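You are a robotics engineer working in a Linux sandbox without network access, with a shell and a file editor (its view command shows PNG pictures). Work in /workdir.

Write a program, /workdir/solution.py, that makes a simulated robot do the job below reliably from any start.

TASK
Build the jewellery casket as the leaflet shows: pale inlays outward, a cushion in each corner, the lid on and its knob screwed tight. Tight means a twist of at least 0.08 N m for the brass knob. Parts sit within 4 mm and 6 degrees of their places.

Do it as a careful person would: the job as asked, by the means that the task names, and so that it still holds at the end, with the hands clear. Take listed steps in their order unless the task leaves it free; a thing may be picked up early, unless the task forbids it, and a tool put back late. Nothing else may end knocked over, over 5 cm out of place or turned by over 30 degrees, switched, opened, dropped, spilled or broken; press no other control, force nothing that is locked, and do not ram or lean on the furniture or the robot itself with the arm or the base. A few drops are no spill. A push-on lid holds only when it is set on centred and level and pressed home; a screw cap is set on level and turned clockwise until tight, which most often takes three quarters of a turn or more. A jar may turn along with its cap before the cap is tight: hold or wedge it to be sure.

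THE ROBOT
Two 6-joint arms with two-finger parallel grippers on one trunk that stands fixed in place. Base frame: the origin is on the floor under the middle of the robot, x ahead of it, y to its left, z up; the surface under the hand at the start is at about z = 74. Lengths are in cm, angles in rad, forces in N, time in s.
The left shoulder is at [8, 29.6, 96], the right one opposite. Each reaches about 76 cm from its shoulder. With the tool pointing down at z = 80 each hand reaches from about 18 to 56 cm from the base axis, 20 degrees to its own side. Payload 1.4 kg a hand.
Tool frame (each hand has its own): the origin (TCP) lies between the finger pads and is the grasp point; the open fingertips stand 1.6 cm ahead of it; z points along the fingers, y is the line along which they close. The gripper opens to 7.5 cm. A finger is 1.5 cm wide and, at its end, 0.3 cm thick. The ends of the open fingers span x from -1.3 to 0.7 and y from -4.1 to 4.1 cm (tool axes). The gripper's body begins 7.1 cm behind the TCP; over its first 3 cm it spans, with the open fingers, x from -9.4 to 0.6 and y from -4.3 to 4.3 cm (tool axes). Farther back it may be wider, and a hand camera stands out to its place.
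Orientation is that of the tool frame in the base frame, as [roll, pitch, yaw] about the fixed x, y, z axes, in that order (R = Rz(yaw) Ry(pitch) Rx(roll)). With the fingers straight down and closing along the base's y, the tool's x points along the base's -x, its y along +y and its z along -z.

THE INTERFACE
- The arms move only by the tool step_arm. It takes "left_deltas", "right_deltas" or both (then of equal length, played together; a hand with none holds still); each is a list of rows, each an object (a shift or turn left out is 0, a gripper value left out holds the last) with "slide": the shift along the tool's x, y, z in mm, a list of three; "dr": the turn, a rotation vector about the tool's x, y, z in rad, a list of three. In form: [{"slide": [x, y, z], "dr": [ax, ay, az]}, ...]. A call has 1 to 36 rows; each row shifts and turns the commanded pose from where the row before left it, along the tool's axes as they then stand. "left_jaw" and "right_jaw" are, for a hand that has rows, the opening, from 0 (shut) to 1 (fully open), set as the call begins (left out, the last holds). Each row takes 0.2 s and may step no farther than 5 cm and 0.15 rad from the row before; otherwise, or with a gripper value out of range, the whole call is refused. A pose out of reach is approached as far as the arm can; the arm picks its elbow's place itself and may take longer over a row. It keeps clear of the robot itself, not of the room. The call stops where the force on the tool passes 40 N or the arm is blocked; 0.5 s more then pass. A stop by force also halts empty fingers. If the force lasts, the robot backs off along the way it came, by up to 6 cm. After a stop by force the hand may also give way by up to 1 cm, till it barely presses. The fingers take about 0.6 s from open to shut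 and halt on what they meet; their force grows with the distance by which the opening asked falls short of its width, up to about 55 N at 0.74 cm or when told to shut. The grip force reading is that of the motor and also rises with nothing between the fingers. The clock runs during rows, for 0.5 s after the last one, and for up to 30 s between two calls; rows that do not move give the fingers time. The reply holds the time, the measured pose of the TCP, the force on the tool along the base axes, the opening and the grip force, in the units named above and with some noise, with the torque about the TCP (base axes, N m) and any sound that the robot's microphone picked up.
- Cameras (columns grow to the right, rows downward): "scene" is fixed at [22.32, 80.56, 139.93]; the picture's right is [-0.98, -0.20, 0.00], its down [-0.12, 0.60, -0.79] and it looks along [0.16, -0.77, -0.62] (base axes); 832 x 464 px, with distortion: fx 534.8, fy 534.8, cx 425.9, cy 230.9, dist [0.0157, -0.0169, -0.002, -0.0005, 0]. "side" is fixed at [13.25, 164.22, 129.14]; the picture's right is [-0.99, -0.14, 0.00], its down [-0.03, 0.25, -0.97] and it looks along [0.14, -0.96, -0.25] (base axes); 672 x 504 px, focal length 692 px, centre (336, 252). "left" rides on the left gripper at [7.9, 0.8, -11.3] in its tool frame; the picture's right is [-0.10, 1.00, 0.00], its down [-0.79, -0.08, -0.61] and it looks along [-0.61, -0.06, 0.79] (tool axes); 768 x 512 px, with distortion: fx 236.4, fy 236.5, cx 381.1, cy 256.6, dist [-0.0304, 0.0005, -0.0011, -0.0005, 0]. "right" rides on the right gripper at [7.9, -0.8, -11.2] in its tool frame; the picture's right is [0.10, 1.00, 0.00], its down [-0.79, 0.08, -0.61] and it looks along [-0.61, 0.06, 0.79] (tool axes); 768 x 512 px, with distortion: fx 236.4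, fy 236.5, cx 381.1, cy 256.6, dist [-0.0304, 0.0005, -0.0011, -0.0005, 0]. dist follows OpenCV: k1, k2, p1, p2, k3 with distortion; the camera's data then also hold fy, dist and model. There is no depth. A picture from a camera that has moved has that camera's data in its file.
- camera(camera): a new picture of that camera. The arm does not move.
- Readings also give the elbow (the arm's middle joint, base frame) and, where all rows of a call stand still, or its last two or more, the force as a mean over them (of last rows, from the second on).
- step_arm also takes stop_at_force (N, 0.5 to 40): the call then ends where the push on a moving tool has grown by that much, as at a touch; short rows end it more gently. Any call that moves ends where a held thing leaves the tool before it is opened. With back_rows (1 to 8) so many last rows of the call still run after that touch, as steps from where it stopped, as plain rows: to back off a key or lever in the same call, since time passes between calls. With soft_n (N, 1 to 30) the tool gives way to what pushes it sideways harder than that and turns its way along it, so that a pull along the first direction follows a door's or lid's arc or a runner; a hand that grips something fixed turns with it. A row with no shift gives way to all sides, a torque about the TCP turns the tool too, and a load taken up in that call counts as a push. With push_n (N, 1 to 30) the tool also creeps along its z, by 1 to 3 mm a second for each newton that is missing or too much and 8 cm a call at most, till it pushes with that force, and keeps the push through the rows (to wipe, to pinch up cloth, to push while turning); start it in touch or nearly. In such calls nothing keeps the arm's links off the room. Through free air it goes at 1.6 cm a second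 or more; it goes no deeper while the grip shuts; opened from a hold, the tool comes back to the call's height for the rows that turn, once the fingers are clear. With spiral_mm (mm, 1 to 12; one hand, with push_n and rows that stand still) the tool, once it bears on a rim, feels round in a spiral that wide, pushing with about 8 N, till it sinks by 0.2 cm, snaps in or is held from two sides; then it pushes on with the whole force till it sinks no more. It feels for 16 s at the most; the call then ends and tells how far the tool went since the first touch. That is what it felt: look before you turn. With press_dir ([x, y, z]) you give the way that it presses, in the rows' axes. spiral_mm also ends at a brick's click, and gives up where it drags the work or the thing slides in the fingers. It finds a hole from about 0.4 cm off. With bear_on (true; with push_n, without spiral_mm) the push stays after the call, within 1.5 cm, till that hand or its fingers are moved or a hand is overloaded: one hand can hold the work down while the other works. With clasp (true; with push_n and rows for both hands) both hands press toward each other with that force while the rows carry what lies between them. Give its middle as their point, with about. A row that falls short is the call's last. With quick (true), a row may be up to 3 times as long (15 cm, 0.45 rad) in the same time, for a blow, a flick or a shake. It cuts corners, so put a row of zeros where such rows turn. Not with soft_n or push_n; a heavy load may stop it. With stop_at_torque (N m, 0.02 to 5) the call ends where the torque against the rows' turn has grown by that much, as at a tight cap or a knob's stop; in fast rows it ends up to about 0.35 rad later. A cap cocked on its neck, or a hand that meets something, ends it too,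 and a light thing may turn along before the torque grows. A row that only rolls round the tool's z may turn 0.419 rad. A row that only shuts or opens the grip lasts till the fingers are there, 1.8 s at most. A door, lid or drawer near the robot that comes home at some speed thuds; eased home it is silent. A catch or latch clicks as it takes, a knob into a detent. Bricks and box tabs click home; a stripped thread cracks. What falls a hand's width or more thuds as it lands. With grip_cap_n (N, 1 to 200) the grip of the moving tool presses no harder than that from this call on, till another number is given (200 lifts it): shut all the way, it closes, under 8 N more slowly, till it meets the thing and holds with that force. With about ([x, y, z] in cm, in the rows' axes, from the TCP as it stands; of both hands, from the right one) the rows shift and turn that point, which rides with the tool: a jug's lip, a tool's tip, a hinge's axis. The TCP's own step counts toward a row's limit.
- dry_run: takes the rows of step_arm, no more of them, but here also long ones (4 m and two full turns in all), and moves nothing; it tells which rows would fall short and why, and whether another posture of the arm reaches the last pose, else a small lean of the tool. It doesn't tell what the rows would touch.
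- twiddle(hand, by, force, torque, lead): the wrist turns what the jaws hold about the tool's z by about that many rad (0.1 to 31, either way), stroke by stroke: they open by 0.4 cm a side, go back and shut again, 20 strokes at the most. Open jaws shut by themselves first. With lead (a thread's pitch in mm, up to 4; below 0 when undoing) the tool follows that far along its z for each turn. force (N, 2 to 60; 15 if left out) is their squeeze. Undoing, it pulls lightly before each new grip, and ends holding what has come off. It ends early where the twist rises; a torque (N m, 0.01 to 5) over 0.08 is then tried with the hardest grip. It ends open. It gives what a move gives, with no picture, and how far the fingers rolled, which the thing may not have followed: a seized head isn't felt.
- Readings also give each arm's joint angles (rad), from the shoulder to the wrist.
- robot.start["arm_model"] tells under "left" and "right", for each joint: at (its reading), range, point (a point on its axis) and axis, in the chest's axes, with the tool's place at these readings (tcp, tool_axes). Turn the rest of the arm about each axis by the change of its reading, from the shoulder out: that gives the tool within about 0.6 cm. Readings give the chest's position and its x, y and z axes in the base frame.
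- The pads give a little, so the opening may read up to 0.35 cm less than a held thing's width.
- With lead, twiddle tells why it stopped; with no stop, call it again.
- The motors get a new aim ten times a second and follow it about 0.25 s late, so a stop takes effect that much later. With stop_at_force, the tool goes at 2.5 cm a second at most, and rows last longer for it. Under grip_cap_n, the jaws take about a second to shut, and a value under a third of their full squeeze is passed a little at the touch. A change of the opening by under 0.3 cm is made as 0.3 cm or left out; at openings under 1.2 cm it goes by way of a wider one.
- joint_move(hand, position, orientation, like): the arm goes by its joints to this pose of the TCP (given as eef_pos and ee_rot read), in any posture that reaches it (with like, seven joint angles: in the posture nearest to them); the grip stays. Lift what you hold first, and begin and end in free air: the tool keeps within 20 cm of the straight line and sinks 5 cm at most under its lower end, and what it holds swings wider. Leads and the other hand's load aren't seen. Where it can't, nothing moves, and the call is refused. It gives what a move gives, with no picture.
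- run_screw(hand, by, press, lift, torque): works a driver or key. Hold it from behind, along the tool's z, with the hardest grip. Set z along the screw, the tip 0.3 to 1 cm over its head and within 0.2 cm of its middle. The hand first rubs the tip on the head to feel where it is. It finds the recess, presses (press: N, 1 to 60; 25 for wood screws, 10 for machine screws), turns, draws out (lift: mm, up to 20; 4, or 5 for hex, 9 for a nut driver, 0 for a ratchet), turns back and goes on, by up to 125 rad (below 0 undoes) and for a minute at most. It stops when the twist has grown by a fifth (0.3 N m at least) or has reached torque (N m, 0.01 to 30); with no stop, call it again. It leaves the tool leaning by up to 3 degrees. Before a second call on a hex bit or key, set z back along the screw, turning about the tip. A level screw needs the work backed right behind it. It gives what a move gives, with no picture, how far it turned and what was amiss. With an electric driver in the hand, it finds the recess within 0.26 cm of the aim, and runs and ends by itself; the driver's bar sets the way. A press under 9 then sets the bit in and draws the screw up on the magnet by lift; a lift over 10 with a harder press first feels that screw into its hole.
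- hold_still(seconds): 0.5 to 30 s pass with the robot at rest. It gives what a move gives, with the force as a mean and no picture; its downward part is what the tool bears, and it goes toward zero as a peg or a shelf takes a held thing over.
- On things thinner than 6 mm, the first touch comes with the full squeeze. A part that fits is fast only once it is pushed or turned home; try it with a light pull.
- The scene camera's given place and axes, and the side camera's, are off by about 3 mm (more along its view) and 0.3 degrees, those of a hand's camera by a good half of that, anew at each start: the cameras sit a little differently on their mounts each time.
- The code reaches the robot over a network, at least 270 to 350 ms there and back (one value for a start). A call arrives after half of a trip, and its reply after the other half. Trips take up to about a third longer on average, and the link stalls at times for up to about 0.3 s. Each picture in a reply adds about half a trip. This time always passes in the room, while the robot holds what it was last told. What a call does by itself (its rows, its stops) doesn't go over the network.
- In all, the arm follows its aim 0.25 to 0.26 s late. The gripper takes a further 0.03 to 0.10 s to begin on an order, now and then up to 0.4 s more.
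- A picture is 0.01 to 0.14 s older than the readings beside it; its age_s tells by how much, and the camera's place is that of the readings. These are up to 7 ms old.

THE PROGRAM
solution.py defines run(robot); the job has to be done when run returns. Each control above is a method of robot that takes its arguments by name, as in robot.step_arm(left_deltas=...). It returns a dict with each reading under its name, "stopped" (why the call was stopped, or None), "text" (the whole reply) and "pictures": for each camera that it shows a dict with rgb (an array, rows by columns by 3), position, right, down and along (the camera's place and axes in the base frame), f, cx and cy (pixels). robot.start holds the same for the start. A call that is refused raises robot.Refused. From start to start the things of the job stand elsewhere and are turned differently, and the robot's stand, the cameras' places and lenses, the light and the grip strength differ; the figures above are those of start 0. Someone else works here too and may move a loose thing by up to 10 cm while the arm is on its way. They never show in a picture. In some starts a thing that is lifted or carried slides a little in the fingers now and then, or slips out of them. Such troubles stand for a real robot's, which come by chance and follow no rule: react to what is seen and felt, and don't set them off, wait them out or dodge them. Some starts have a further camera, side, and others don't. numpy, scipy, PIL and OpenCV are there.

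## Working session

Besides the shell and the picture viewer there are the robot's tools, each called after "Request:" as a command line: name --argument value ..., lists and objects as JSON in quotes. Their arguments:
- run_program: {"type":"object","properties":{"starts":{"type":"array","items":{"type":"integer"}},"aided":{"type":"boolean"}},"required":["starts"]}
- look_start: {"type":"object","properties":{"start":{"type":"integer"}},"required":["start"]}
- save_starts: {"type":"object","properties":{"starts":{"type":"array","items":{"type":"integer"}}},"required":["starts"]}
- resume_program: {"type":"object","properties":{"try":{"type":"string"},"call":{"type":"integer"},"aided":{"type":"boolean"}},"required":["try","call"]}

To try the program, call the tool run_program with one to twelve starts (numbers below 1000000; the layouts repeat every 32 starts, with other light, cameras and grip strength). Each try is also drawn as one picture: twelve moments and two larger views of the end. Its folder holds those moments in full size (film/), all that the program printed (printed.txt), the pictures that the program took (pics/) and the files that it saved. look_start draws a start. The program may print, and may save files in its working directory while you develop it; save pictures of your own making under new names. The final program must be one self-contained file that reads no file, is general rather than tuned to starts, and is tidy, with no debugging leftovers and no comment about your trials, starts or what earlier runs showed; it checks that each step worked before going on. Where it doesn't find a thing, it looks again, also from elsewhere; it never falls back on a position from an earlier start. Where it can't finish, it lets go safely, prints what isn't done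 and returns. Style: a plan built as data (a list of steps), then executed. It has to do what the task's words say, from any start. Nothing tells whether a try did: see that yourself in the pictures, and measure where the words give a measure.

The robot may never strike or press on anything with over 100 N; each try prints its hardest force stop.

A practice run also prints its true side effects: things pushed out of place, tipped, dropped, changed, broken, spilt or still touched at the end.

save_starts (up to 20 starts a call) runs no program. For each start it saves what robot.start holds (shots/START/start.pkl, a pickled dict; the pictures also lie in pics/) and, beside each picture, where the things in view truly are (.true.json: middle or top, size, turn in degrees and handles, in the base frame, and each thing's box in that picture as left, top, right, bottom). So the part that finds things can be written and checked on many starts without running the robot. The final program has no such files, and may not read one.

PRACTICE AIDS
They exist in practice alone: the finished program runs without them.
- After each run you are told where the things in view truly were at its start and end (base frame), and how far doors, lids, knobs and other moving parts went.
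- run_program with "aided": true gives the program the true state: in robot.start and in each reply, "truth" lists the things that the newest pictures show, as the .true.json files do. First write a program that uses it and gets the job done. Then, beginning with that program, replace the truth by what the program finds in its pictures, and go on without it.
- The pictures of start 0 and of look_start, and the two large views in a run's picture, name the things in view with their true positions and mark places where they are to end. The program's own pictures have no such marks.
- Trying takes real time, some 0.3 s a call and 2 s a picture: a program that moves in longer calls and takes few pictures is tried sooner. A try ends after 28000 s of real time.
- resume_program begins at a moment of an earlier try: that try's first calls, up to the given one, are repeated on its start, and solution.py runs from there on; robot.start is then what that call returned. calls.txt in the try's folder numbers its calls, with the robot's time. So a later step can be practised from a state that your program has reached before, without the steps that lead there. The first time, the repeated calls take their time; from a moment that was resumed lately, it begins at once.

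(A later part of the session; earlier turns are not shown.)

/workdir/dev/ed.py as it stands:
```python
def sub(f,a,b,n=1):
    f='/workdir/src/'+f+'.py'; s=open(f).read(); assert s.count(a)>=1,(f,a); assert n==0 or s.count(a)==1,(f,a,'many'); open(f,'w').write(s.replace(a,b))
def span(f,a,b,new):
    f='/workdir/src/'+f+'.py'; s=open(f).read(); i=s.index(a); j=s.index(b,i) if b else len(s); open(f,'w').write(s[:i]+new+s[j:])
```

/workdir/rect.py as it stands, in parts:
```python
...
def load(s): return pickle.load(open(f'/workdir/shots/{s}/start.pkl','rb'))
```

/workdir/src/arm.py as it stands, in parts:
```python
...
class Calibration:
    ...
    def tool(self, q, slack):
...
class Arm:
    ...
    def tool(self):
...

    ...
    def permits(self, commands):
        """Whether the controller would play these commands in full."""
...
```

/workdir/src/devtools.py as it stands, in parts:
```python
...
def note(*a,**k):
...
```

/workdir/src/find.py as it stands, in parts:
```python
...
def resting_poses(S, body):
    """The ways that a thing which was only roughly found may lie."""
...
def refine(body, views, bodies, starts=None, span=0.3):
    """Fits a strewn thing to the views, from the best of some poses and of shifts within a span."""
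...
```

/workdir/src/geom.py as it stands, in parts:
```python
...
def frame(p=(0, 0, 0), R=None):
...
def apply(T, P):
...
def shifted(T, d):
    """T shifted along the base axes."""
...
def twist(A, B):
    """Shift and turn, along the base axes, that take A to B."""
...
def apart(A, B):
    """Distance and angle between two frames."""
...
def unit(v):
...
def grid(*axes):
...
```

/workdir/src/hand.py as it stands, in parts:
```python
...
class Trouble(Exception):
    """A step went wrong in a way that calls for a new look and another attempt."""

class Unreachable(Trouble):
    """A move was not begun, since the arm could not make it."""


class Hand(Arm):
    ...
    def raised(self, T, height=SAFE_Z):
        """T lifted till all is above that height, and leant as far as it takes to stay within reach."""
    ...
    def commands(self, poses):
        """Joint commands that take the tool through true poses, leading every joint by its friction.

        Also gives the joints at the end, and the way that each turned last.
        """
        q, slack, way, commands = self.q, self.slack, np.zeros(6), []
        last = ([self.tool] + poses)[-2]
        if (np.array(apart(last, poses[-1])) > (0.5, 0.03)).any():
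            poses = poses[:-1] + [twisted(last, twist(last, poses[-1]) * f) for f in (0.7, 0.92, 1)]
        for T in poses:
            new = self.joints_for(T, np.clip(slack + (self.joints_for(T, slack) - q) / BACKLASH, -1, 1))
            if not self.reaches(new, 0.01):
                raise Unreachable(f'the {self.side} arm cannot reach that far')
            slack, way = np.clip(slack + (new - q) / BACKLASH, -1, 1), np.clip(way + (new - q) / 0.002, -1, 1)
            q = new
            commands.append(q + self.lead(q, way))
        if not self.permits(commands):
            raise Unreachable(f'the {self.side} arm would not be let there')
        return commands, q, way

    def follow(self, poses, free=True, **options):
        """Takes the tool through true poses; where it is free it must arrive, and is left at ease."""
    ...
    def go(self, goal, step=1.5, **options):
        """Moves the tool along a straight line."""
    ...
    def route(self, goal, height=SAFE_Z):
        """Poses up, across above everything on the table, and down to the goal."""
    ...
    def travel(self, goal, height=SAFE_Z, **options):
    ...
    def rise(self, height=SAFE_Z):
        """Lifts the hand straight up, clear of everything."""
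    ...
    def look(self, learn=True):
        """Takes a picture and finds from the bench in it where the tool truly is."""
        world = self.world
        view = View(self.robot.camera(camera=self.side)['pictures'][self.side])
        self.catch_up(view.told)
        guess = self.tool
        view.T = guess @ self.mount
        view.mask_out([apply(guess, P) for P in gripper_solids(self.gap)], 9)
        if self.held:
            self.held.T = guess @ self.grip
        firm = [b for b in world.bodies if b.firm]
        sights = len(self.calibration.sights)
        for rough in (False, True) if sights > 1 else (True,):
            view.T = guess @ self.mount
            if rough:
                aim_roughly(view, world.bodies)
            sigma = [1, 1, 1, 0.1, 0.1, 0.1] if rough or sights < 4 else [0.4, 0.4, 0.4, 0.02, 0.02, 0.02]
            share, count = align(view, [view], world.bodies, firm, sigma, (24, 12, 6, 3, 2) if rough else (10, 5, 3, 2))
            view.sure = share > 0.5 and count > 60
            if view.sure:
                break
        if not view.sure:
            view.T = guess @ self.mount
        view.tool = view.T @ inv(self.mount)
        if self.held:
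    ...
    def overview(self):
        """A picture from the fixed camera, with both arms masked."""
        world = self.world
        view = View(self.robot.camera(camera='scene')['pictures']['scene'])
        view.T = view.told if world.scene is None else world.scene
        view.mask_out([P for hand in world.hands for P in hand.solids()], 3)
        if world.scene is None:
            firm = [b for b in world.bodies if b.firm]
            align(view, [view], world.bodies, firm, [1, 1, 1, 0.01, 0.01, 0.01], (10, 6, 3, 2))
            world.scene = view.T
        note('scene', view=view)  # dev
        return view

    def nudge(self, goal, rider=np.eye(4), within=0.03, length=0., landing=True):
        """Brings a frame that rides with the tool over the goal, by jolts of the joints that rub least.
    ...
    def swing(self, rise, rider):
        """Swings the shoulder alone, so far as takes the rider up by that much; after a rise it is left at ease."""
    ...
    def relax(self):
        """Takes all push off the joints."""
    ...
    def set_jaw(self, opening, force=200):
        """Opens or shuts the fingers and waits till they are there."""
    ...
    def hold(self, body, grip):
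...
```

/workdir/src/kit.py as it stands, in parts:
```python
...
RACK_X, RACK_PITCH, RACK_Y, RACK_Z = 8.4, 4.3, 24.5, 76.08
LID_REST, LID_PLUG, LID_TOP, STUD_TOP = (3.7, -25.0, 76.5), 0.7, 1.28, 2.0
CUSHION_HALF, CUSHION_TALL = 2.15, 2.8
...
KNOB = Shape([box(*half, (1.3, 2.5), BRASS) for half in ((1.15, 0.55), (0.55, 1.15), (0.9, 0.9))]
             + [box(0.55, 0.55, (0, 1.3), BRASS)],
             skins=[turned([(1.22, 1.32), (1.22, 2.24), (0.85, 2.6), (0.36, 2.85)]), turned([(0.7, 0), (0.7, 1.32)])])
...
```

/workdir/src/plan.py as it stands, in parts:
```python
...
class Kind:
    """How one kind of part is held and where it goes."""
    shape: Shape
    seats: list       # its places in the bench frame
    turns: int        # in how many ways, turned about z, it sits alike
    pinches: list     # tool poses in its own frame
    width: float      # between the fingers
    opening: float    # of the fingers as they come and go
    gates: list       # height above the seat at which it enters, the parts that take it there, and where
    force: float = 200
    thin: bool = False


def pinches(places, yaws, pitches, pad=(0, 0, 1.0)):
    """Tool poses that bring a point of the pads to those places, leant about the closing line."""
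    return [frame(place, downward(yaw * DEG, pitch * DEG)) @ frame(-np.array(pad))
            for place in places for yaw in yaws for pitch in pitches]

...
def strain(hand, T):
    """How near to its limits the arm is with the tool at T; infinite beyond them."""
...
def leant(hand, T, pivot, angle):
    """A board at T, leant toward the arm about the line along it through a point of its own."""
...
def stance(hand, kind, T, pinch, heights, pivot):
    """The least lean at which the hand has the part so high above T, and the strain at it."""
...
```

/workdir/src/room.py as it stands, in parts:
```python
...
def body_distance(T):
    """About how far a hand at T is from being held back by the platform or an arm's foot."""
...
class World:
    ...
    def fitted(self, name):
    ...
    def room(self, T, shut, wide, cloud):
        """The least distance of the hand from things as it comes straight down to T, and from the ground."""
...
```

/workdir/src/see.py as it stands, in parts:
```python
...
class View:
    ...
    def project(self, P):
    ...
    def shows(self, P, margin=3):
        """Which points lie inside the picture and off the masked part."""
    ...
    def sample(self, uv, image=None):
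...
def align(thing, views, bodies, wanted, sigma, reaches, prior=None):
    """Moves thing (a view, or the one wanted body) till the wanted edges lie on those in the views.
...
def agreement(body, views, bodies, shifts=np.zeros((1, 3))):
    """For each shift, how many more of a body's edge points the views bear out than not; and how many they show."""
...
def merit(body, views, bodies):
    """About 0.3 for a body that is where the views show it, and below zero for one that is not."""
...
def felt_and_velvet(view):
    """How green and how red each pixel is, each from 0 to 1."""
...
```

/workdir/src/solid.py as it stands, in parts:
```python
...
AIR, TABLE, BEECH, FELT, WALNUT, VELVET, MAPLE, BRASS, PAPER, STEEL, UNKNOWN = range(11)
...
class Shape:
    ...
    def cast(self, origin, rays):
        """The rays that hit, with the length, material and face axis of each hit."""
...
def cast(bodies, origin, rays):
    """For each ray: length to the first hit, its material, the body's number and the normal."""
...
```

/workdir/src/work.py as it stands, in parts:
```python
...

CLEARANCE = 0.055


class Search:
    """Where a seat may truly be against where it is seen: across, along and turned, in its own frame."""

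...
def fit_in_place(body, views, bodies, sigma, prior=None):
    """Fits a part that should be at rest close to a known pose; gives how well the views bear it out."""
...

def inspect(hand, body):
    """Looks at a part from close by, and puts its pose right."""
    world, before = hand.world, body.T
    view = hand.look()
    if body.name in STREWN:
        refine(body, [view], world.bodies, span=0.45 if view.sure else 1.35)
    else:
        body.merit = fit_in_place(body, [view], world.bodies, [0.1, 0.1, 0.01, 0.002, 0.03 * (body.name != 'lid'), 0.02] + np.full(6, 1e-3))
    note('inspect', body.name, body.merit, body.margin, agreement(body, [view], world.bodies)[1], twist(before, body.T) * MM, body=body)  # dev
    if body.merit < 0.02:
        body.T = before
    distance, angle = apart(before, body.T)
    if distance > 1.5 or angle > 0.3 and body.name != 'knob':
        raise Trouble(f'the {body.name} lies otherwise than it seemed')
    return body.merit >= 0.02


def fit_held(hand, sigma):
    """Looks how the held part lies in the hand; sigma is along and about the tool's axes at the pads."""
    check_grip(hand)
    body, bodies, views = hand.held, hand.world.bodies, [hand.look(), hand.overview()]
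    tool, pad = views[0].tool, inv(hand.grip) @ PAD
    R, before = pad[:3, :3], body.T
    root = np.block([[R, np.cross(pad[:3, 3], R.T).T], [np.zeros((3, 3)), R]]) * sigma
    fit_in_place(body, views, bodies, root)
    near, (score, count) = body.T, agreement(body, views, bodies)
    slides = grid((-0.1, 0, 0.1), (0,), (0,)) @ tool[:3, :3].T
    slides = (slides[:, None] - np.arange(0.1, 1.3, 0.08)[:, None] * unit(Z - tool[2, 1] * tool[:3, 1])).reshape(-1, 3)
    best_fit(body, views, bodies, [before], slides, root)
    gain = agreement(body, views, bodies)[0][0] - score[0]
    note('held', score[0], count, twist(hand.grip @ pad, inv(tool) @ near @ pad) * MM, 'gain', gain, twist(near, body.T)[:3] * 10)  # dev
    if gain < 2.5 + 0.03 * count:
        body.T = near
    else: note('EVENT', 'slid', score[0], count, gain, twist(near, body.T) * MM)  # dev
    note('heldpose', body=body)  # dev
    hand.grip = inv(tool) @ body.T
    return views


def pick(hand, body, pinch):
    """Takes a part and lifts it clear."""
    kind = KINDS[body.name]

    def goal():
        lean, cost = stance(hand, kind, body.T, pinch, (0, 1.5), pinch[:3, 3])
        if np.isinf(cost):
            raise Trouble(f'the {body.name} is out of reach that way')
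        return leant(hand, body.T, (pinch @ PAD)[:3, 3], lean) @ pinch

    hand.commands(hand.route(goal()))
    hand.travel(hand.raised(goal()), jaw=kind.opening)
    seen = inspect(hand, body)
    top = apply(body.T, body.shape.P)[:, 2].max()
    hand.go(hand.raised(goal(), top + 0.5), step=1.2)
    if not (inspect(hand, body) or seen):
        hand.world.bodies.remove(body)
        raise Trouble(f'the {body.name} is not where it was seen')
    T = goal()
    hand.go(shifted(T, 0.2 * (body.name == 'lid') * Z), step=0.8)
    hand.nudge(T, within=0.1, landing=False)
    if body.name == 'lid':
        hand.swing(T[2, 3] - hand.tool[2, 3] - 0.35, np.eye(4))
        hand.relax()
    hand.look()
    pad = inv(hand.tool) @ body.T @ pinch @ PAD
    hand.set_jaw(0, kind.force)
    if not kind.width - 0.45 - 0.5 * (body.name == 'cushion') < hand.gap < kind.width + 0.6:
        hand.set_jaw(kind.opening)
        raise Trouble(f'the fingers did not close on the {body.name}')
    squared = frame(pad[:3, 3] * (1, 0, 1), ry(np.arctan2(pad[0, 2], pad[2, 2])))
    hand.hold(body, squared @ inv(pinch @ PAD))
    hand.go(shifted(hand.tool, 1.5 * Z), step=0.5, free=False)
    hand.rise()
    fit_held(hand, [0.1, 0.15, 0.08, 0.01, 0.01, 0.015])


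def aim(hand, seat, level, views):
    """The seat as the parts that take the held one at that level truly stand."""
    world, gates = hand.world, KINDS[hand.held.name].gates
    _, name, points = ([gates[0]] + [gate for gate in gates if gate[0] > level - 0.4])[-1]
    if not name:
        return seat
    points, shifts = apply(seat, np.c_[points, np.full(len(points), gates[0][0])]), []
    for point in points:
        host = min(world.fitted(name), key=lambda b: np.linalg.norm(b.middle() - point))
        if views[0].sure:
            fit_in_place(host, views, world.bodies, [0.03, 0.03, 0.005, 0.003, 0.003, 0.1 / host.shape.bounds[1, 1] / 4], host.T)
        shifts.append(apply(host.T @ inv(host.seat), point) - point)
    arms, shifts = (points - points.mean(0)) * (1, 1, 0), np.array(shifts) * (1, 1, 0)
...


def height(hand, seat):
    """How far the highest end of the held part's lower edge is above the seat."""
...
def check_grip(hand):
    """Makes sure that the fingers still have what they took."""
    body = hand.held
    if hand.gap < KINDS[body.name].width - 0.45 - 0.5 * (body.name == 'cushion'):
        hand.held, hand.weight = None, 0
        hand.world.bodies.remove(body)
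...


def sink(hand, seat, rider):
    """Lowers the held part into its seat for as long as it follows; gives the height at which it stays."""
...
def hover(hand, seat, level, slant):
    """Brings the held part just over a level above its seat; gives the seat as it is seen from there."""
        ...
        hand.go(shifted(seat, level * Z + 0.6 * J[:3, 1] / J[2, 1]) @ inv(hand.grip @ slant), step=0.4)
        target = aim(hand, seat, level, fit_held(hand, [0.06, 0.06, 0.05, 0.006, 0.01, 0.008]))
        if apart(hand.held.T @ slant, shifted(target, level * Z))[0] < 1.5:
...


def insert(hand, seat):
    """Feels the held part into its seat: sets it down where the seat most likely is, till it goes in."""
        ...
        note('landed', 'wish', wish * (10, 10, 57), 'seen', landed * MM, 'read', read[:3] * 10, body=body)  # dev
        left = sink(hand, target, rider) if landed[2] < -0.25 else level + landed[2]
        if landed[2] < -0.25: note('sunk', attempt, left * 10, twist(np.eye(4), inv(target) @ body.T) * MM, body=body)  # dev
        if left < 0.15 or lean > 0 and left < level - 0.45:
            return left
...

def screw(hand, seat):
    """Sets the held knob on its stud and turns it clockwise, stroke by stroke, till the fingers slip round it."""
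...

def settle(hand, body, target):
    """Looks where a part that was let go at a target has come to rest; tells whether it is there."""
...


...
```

View /workdir/v/a.png

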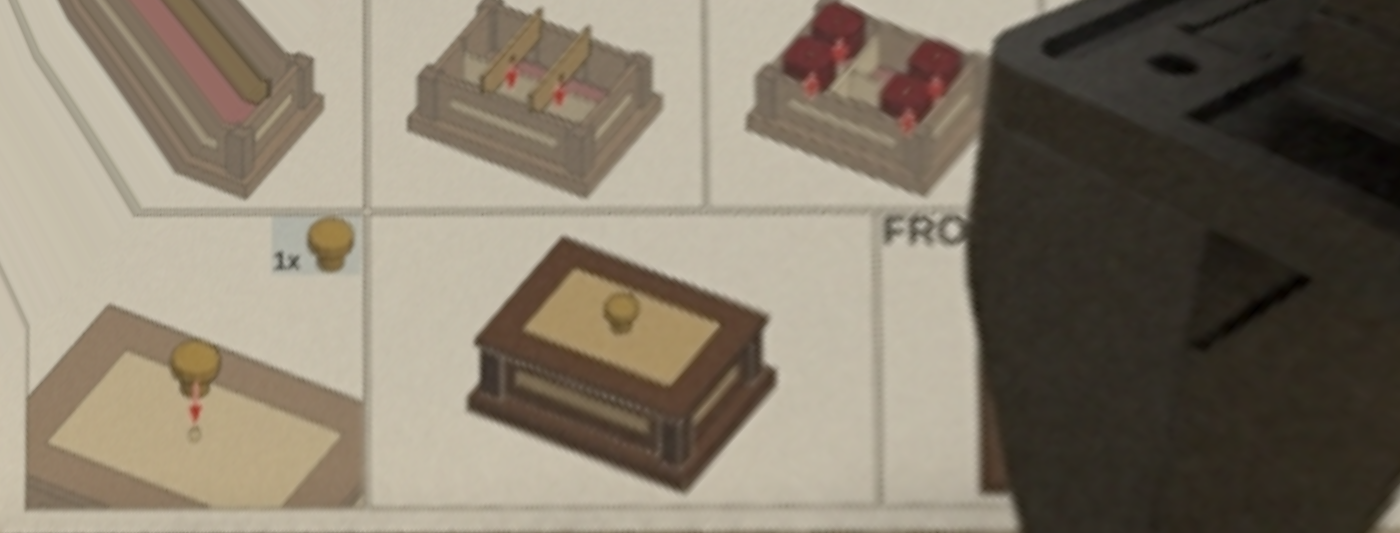

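```bash
cd /workdir/dev
python3 - <<'E'
from ed import *
sub('kit',"(3.7, -25.0, 76.5), 0.7, 1.28, 2.0","(3.7, -25.0, 76.5), 0.62, 1.28, 2.0")
# ---- hand
span('hand',"        if world.scene is None:\n            firm","        note('scene'",'''        firm = [b for b in world.bodies if b.firm]
        for reaches in ((4, 2), (10, 6, 3, 2))[world.scene is None:]:
            share, _ = align(view, [view], world.bodies, firm, [1, 1, 1, 0.01, 0.01, 0.01], reaches)
            if share > 0.6:
                break
        world.scene = view.T
''')
sub('hand',"note('scene', view=view)","note('scene', round(share, 2), view=view)")
sub('hand','''        if not self.permits(commands):
''','''        slight = len(poses) < 12 and apart(self.tool, poses[-1])[0] < 3 and body_distance(poses[-1]) > 5
        if not slight and not self.permits(commands):
''')
# ---- work
span('work',"def inspect(","def fit_held(",'''def hides_felt(view, body, bodies):
    """Whether the felt that lies behind a body is indeed hidden."""
    lo, hi = body.shape.bounds
    P, eye = apply(body.T, lo + (hi - lo) * grid(*[np.arange(0.15, 0.9, 0.1)] * 3)), view.T[:3, 3]
    P, others = P[view.shows(P)], [b for b in bodies if b is not body]
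    length, material, _, _ = cast(others, eye, P - eye)
    P = P[(material == FELT) & (length > 1)]
    return len(P) < 20 or view.sample(view.project(P)[None], felt_and_velvet(view))[0, :, 0].mean() < 0.55


def inspect(hand, body):
    """Looks at a part from close by, and puts its pose right."""
    world, before, view = hand.world, body.T, hand.look()
    if body.name in STREWN:
        refine(body, [view], world.bodies, span=0.45 if view.sure else 1.35)
        if body.merit < 0.1:
            body.T = before
            refine(body, [view], world.bodies, resting_poses(world.S, body), 1.35)
        there = body.merit > 0.03 or agreement(body, [view], world.bodies)[1] < 15
    else:
        sigma = [0.1, 0.1, 0.01, 0.002, 0.002 if body.name == 'lid' else 0.03, 0.02]
        body.merit = fit_in_place(body, [view], world.bodies, sigma)
        there = hides_felt(view, body, world.bodies)
    note('inspect', body.name, there, body.merit, body.margin, agreement(body, [view], world.bodies)[1], twist(before, body.T) * MM, body=body)  # dev
    if not there:
        world.bodies.remove(body)
        raise Trouble(f'the {body.name} is not where it was seen')
    if body.merit < 0.03:
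        body.T = before
    distance, angle = apart(before, body.T)
    if distance > 1.5 or angle > 0.3:
        raise Replan(f'the {body.name} lies otherwise than it seemed')


''')
sub('hand','''class Unreachable(Trouble):''','''class Replan(Trouble):
    """Nothing went wrong, but the step has to be planned anew."""


class Unreachable(Replan):''')
span('work',"def pick(","def aim(",'''def pick(hand, body, pinch):
    """Takes a part and lifts it clear."""
    kind = KINDS[body.name]

    def goal():
        lean, cost = stance(hand, kind, body.T, pinch, (0, 1.5), pinch[:3, 3])
        if np.isinf(cost):
            raise Unreachable(f'the {body.name} is out of reach that way')
        return leant(hand, body.T, (pinch @ PAD)[:3, 3], lean) @ pinch

    hand.commands(hand.route(goal()))
    hand.travel(hand.raised(goal()), jaw=kind.opening)
    inspect(hand, body)
    hand.go(hand.raised(goal(), apply(body.T, body.shape.P)[:, 2].max() + 0.5), step=1.2)
    inspect(hand, body)
    T = goal()
    hand.go(shifted(T, 0.2 * (body.name == 'lid') * Z), step=0.8)
    hand.nudge(T, within=0.1, landing=False)
    if body.name == 'lid' or hand.tool[2, 3] < T[2, 3] - 0.25:
        hand.swing(T[2, 3] - hand.tool[2, 3] - 0.35 * (body.name == 'lid'), np.eye(4))
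        hand.relax()
    hand.look()
    pad, lean = inv(hand.tool) @ body.T @ pinch @ PAD, apart(body.T @ pinch, T)[1]
    if lean > 3 * DEG:
        # A hard grip would wedge a leaning board in its slot: it is drawn out lightly first.
        hand.set_jaw(0, 3)
        outward = unit((T[:3, 2] - body.T[:3, :3] @ pinch[:3, 2]) * (1, 1, 0))
        hand.go(shifted(hand.tool, 1.8 * Z + 0.25 * outward), step=0.06, free=False)
        note('drawn', lean / DEG, hand.gap, hand.squeeze)  # dev
    hand.set_jaw(0, kind.force)
    if not kind.fits(hand.gap):
        hand.set_jaw(kind.opening)
        raise Trouble(f'the fingers did not close on the {body.name}')
    squared = frame(pad[:3, 3] * (1, 0, 1), ry(np.arctan2(pad[0, 2], pad[2, 2])))
    hand.hold(body, squared @ inv(pinch @ PAD))
    hand.go(shifted(hand.tool, 1.5 * Z), step=0.5, free=False)
    hand.rise()
    fit_held(hand, [0.1, 0.05, 0.08 + lean / 2, 0.01, 0.01, 0.015])


''')
sub('plan','''    thin: bool = False

''','''    thin: bool = False

    def fits(self, gap):
        """Whether fingers that stand so far apart can be holding it."""
        return self.width - 0.3 - 0.15 * self.width < gap < self.width + 0.6

''')
sub('plan',"return self.width - 0.3 - 0.15 * self.width < gap","return max(0.8 * self.width - 0.25, 0.15) < gap")
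sub('work',"    if hand.gap < KINDS[body.name].width - 0.45 - 0.5 * (body.name == 'cushion'):\n","    if hand.gap < KINDS[body.name].width and not KINDS[body.name].fits(hand.gap):\n")
span('work',"        left = sink(hand, target, rider) if landed[2]","        if left < 0.15 or lean",'''        before = height(hand, entry)
        if landed[2] > -0.3:
            hand.swing(-1.5, rider)
        given = before - height(hand, entry)
        entered = given > 0.22 or landed[2] - given < -0.3
        left = sink(hand, target, rider) if entered else level + landed[2]
        note('pushed', given * 10)  # dev
        if entered: note('sunk', attempt, left * 10, twist(np.eye(4), inv(target) @ body.T) * MM, body=body)  # dev
''')
span('work',"def screw(","def settle(",'''def set_on_stud(hand, seat):
    """Lets the held knob down over its stud; gives the seat as it is seen there."""
    level = KINDS['knob'].gates[0][0]
    hand.travel(shifted(seat, (level + 1.6) * Z) @ inv(hand.grip))
    fit_held(hand, IN_HAND)
    for x, y in (0, 0), (0.2, 0), (-0.2, 0), (0, 0.2), (0, -0.2), (0, 0):
        target = hover(hand, seat, level, np.eye(4))
        hand.nudge(shifted(target, (x, y, level)), hand.grip, 0.05)
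        hand.swing(-height(hand, target) - 0.5, hand.grip)
        hand.look(learn=False)
        note('landed', twist(target, hand.held.T) * MM, body=hand.held)  # dev
        if hand.held.T[2, 3] < target[2, 3] + level - 0.07:
            return target
    raise Trouble('the knob does not go onto its stud')


def screw(hand, seat):
    """Turns the knob clockwise onto its stud, stroke by stroke, till the fingers slip round it."""
    world, knob, pinch = hand.world, hand.held, inv(hand.grip)
    target = set_on_stud(hand, seat)
    cloud = world.cloud(target[:3, 3], [knob], 25)

    def poses(first, last, step=4):
        angles = np.linspace(first, last, 2 + abs(last - first) // step)[1:]
        return [target @ frame(0.2 * Z, rz(angle * DEG)) @ pinch for angle in angles]

    def possible(angle):
        T = poses(angle, angle)[0]
        return strain(hand, T) < 4 and world.room(T, 2.4, 3.6, cloud)[0] > 0.2

    end = -15 * next(k for k in range(1, 9) if k == 8 or not possible(-15 * k - 15))
    stroke = 30 * next(k for k in range(1, 5) if k == 4 or not (possible(end + 30 * k + 15) and possible(end + 30 * k + 30)))
    start, turned_by, slips = 0, 0, 0
    while turned_by < 12 * 360:
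        hand.set_jaw(0, TWIST_GRIP + EXTRA[0] * slips)
        check_grip(hand)
        gaps, lags = [hand.gap], []
        for first, last in (start, end + 15), (end + 15, end):
            hand.follow(poses(first, last), free=False)
            gaps.append(hand.gap)
            lags.append((hand.command - hand.q)[5])
        note('stroke', turned_by, gaps, np.array(lags) * 1e3, hand.squeeze, hand.reply[hand.side + '_torque'][2])  # dev
        turned_by += start - end
        slips += np.ptp(gaps) > 0.035 or max(lags) > 0.036
        if slips > EXTRA[1]:
            return
        hand.relax()
        hand.set_jaw(3.6)
        start = end + stroke
        hand.follow(poses(end, start, 7))
        view = hand.look()
        knob.T = shifted(target, 0.2 * Z); align(knob, [view], world.bodies, [knob], [.02, .02, .4, .01, .01, .01], ()); lid = world.fitted('lid')[0]; fit_in_place(lid, [view], world.bodies, [.2, .2, .01, .002, .002, .04]); note('open', (knob.T - target)[2, 3] * 10, merit(knob, [view], world.bodies), 'lid', twist(lid.seat, lid.T) * MM)  # dev
    raise Trouble('the knob does not get tight')


''')
sub('work',"CLEARANCE = 0.055\n","CLEARANCE = 0.055\n# How far a held part may have shifted and turned in the fingers between two looks.\nIN_HAND = [0.06, 0.04, 0.05, 0.006, 0.01, 0.008]\nTWIST_GRIP, EXTRA = 10, [0, 1]\n")
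sub('work',"[0.06, 0.06, 0.05, 0.006, 0.01, 0.008]","IN_HAND",0)
E
cat > /tmp/st.py <<'E'
import sys; sys.path.insert(0,'/workdir/dev')
from data import *
from job import *
import kit
class U(pickle.Unpickler):
    def persistent_load(s,n): return None if n in('robot','view') else getattr(kit,n)
for run in ('024_start0','024_start22','024_start26','024_start3'):
    N=pickle.load(open(f'/workdir/runs/{run}/log.pkl','rb'))['notes']
    ev=[]
    for c,a,k in N:
        if a[0]=='CHECKPOINT': ck=c
        if a[0]=='move': fin=a[4]; tg=a[3]
        if a[0]=='left': lf=a
        if a[0]=='leftpose' and fin: ev.append((c,ck,k,lf))
    for c,ck,k,lf in ev:
        print(run[4:],c,k['name'],'worth %.2f n %d high %.2f'%(lf[2],lf[3],lf[6]),'gain %.1f'%((lf[6]-lf[2])*(lf[3]+20)),lf[4].round(1)[[0,1,5]],lf[7].round(1)[:3]) if lf[6]>lf[2]+.02 else 0
E
python3 /tmp/st.py
```

```text
start0 413 long panel worth 0.14 n 86 high 0.18 gain 5.0 [-0.3  0.2 -0.3] [-1.  -1.2  5.2]
start0 753 cushion worth 0.18 n 33 high 0.22 gain 1.9 [ 1.6 -0.2  0. ] [-0.5  2.4  2.2]
start0 866 cushion worth 0.28 n 63 high 0.36 gain 6.7 [0.5 1.5 0.4] [ 2.4  3.1 12.7]
start22 490 post worth 0.20 n 58 high 0.25 gain 4.0 [ 0.5 -0.4  0.1] [-2.2 -3.5  3.1]
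start22 1223 cross divider worth 0.31 n 32 high 0.33 gain 1.2 [-0.   1.1 -0.5] [0.  2.1 2. ]
start22 1310 cushion worth 0.18 n 60 high 0.30 gain 9.3 [ 0.1  1.  -0.2] [-2.5  3.1  3.1]
start22 1346 cushion worth 0.26 n 51 high 0.29 gain 1.9 [-0.2 -0.   0.1] [0.5 2.6 4.7]
start26 212 post worth 0.40 n 100 high 0.43 gain 3.8 [-0.3  0.2  0.1] [-0.8  0.2  1.9]
start26 260 long panel worth 0.25 n 108 high 0.36 gain 13.4 [ 0.3  1.2 -0.4] [-1.  -1.8  2.6]
start26 306 long panel worth 0.13 n 106 high 0.26 gain 16.6 [-0.   0.8 -0.7] [-0.4  2.2  0.4]
start26 459 short panel worth 0.19 n 62 high 0.25 gain 5.6 [-0.7  0.3 -0.5] [0.  2.8 1.9]
start26 811 cushion worth 0.21 n 24 high 0.24 gain 1.2 [-0.1 -0.4 -0. ] [ 0.6 -3.3  4.1]
start26 880 cushion worth 0.29 n 42 high 0.32 gain 1.3 [0.8 1.9 0.1] [2.2 0.5 2.2]
start26 1344 knob worth -0.28 n 60 high -0.24 gain 3.7 [0. 0. 0.] [-1.5 -1.5  9. ]
start3 760 long panel worth -0.39 n 184 high -0.11 gain 56.5 [ 0.3 -0.4  0.8] [-1.5 -2.   9.7]
```

```bash
cd /workdir; wc -l src/*.py; cat src/job.py; cat solution.py; cat resume.json
```

```text
  191 src/arm.py
   42 src/devtools.py
  233 src/find.py
  102 src/geom.py
  243 src/hand.py
   98 src/job.py
   74 src/kit.py
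  210 src/plan.py
   67 src/room.py
  283 src/see.py
  113 src/solid.py
  354 src/work.py
 2010 total
from work import *

# ---------------------------------------------------------------- the job

# The leaflet's steps in their order: which part, and how many of it.
PLAN = [('post', 4), ('long panel', 2), ('short panel', 2), ('long divider', 1), ('cross divider', 2),
        ('cushion', 4), ('lid', 1), ('knob', 1)]
# Where each hand looks over its side of the bench from: x, y from the base, z, yaw and pitch.
LOOKOUTS = ((-14, 22, 98, 0, 0), (-9, 24, 93, -75, 0), (-14, 4, 94, 15, 10), (-6, 2, 92, -60, 5))


class Job:
    def __init__(self, robot):
        self.robot, self.world, self.hands, self.busy = robot, None, [], []

    def begin(self):
        """Finds the bench and everything on it."""
        S = find_bench(View(self.robot.start['pictures']['scene']))
        self.world = World(S)
        self.hands = [Hand(self.robot, side, self.world) for side in ('left', 'right')]
        self.busy = list(self.hands)
        views = self.survey()
        self.world.bodies.append(find_leaflet(S, views, self.world.bodies))
        self.search(views)

    def use(self, hand):
        """Gets every other hand out of the way."""
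        for other in self.busy:
            if other is not hand:
                other.travel(frame((27, other.sense * 47, 100), downward(other.sense * 0.3)), 88)
        self.busy = [hand] if hand else []

    def survey(self):
        """Pictures of the whole bench, from the fixed camera and from both hands."""
        world = self.world
        self.use(None)
        views = [self.hands[0].overview()]
        for hand in self.hands[::-1]:
            self.use(hand)
            for x, y, z, yaw, pitch in LOOKOUTS:
                place = (np.clip(world.S[0, 3] + x, 30, 44), world.S[1, 3] + hand.sense * y, z)
                hand.travel(hand.raised(frame(place, downward(hand.sense * yaw * DEG, pitch * DEG))), 88)
                views.append(hand.look())
        return [view for view in views if view.sure]

    def search(self, views):
        """Looks in the views for the strewn parts whose places are not known."""
        world = self.world
        for name, count in STREWN.items():
            missing = count - sum(b.name == name for b in world.bodies)
            if missing:
                world.bodies += find_loose(world.S, views, world.bodies, name, KINDS[name].shape, missing)

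    def advance(self, name):
        """Brings one part of that name into its seat, or nearer to it."""
        checkpoint(self, name)  # dev
        move = choose(self.hands, name)
        if not move:
            self.search(self.survey())
            raise Trouble(f'no {name} is found that a hand can bring to its place')
        note('move', move.hand.side, move.body.middle(), move.target[:3, 3], move.final, 'tool', Rotation.from_matrix((move.target @ move.pinch)[:3, :3] @ DOWN).as_euler('xyz') / DEG)  # dev
        self.use(move.hand)
        try:
            pick(move.hand, move.body, move.pinch)
            place(move)
        except Unreachable:
            move.body.barred.append((move.hand, move.grasp))
            raise

    def recover(self):
        """Gets the hands clear after a trouble, and empty."""
        for hand in self.busy:
            hand.rise()
            if hand.held:
                put_down(hand)


def run(robot):
    robot = Spy(robot)  # dev
    job = Job(robot)
    try:
        if not restore(job, robot):
            job.begin()
        for name, count in PLAN:
            troubles = 0
            while len(job.world.fitted(name)) < count:
                try:
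                    job.advance(name)
                except Trouble as trouble:
                    note('TROUBLE', trouble)  # dev
                    troubles += 1
                    if troubles > 5:
                        raise
                    job.recover()
    except Exception:
        import traceback; note('CRASH', traceback.format_exc().replace('\n', ' | ')[-700:])  # dev
    finally:
        robot.save()
import sys,os; sys.path.insert(0,'/workdir/src'); from job import *
def run(robot):
    robot=Spy(robot); job=Job(robot)
    try:
        restore(job,robot); W=job.world
        m=choose(job.hands,'knob'); h=m.hand; job.use(h); pick(h,m.body,m.pinch); seat=m.target; knob=m.body
        h.travel(shifted(seat,2.3*Z)@inv(h.grip)); fit_held(h,[0.1,0.05,0.05,0.006,0.01,0.008])
        t=hover(h,seat,0.72,np.eye(4)); grip=h.grip; res=[]
        def peck(dx,dy):
            e=shifted(t,np.array([dx,dy,.8])); h.nudge(e,grip,.03)
            h.swing(-height(h,e)-0.5,grip); v=h.look(learn=False); a=twist(t,knob.T)*MM
            h.go(shifted(h.tool,-.9*Z),step=.3,free=False); v=h.look(learn=False); b=twist(t,knob.T)*MM
            note('peck',dx,dy,a[:3],b,body=knob); return b
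        for dx,dy in [(0,0),(.1,0),(-.1,0),(0,.1),(0,-.1),(.2,0),(-.2,0),(0,.2),(0,-.2),(.32,0),(-.32,0),(0,.32),(0,-.32)]:
            b=peck(dx,dy); res.append(b)
            h.go(shifted(h.tool,(1.4-b[2]/10)*Z),step=.3); h.look()
        res=np.array(res); low=res[res[:,2]<res[:,2].min()+1.5,:2].mean(0)/10; b=peck(*low); checkpoint(job,'on')
        K0=frame(knob.T[:3,3],t[:3,:3])
        def at(a,dz): return K0@frame(dz*Z,rz(a*DEG))@inv(grip)
        ok=[a for a in range(-120,121,15) if strain(h,at(a,0))<3]; note('range',ok); lo,hi=max(min(ok),-60),min(max(ok),60); now=0
        for k in range(12):
            h.set_jaw(0,12); g=[h.gap]; lag=[]
            for a in range(now-15,lo-1,-15):
                h.follow([at(x,-0.8) for x in np.arange(a+12,a-1,-3)],free=False); g.append(h.gap); lag.append(round((h.command-h.q)[5]*1e3))
            v=h.look(learn=False); note('stroke',k,g,lag,twist(at(lo,0),v.tool)*MM)
            h.relax(); h.set_jaw(3.6); now=lo+30*((hi-lo)//30); h.follow([at(x,0) for x in np.arange(lo+6,now+1,6)]); v=h.look()
            knob.T=K0; align(knob,[v],W.bodies,[knob],[.05,.05,.4,.01,.01,.01],()); note('open',twist(at(now,0),v.tool)*MM,'knob',twist(t,knob.T)[:3]*10,body=knob)
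        h.held=None; h.weight=0; h.rise(88); h.go(shifted(h.tool,-4*h.tool[:3,0]*(-1))); vs=[h.look(),h.overview()]
        for _ in range(2): align(knob,vs,W.bodies,[knob],[.3,.3,.4,.01,.01,.01],())
        note('end',twist(t,knob.T)[:3]*10,merit(knob,vs,W.bodies),body=knob)
    except Exception:
        import traceback; note('CRASH', traceback.format_exc().replace('\n', ' | ')[-700:])
    finally: robot.save()
{"file": "/workdir/runs/024_start26/ck0921.pkl"}
```

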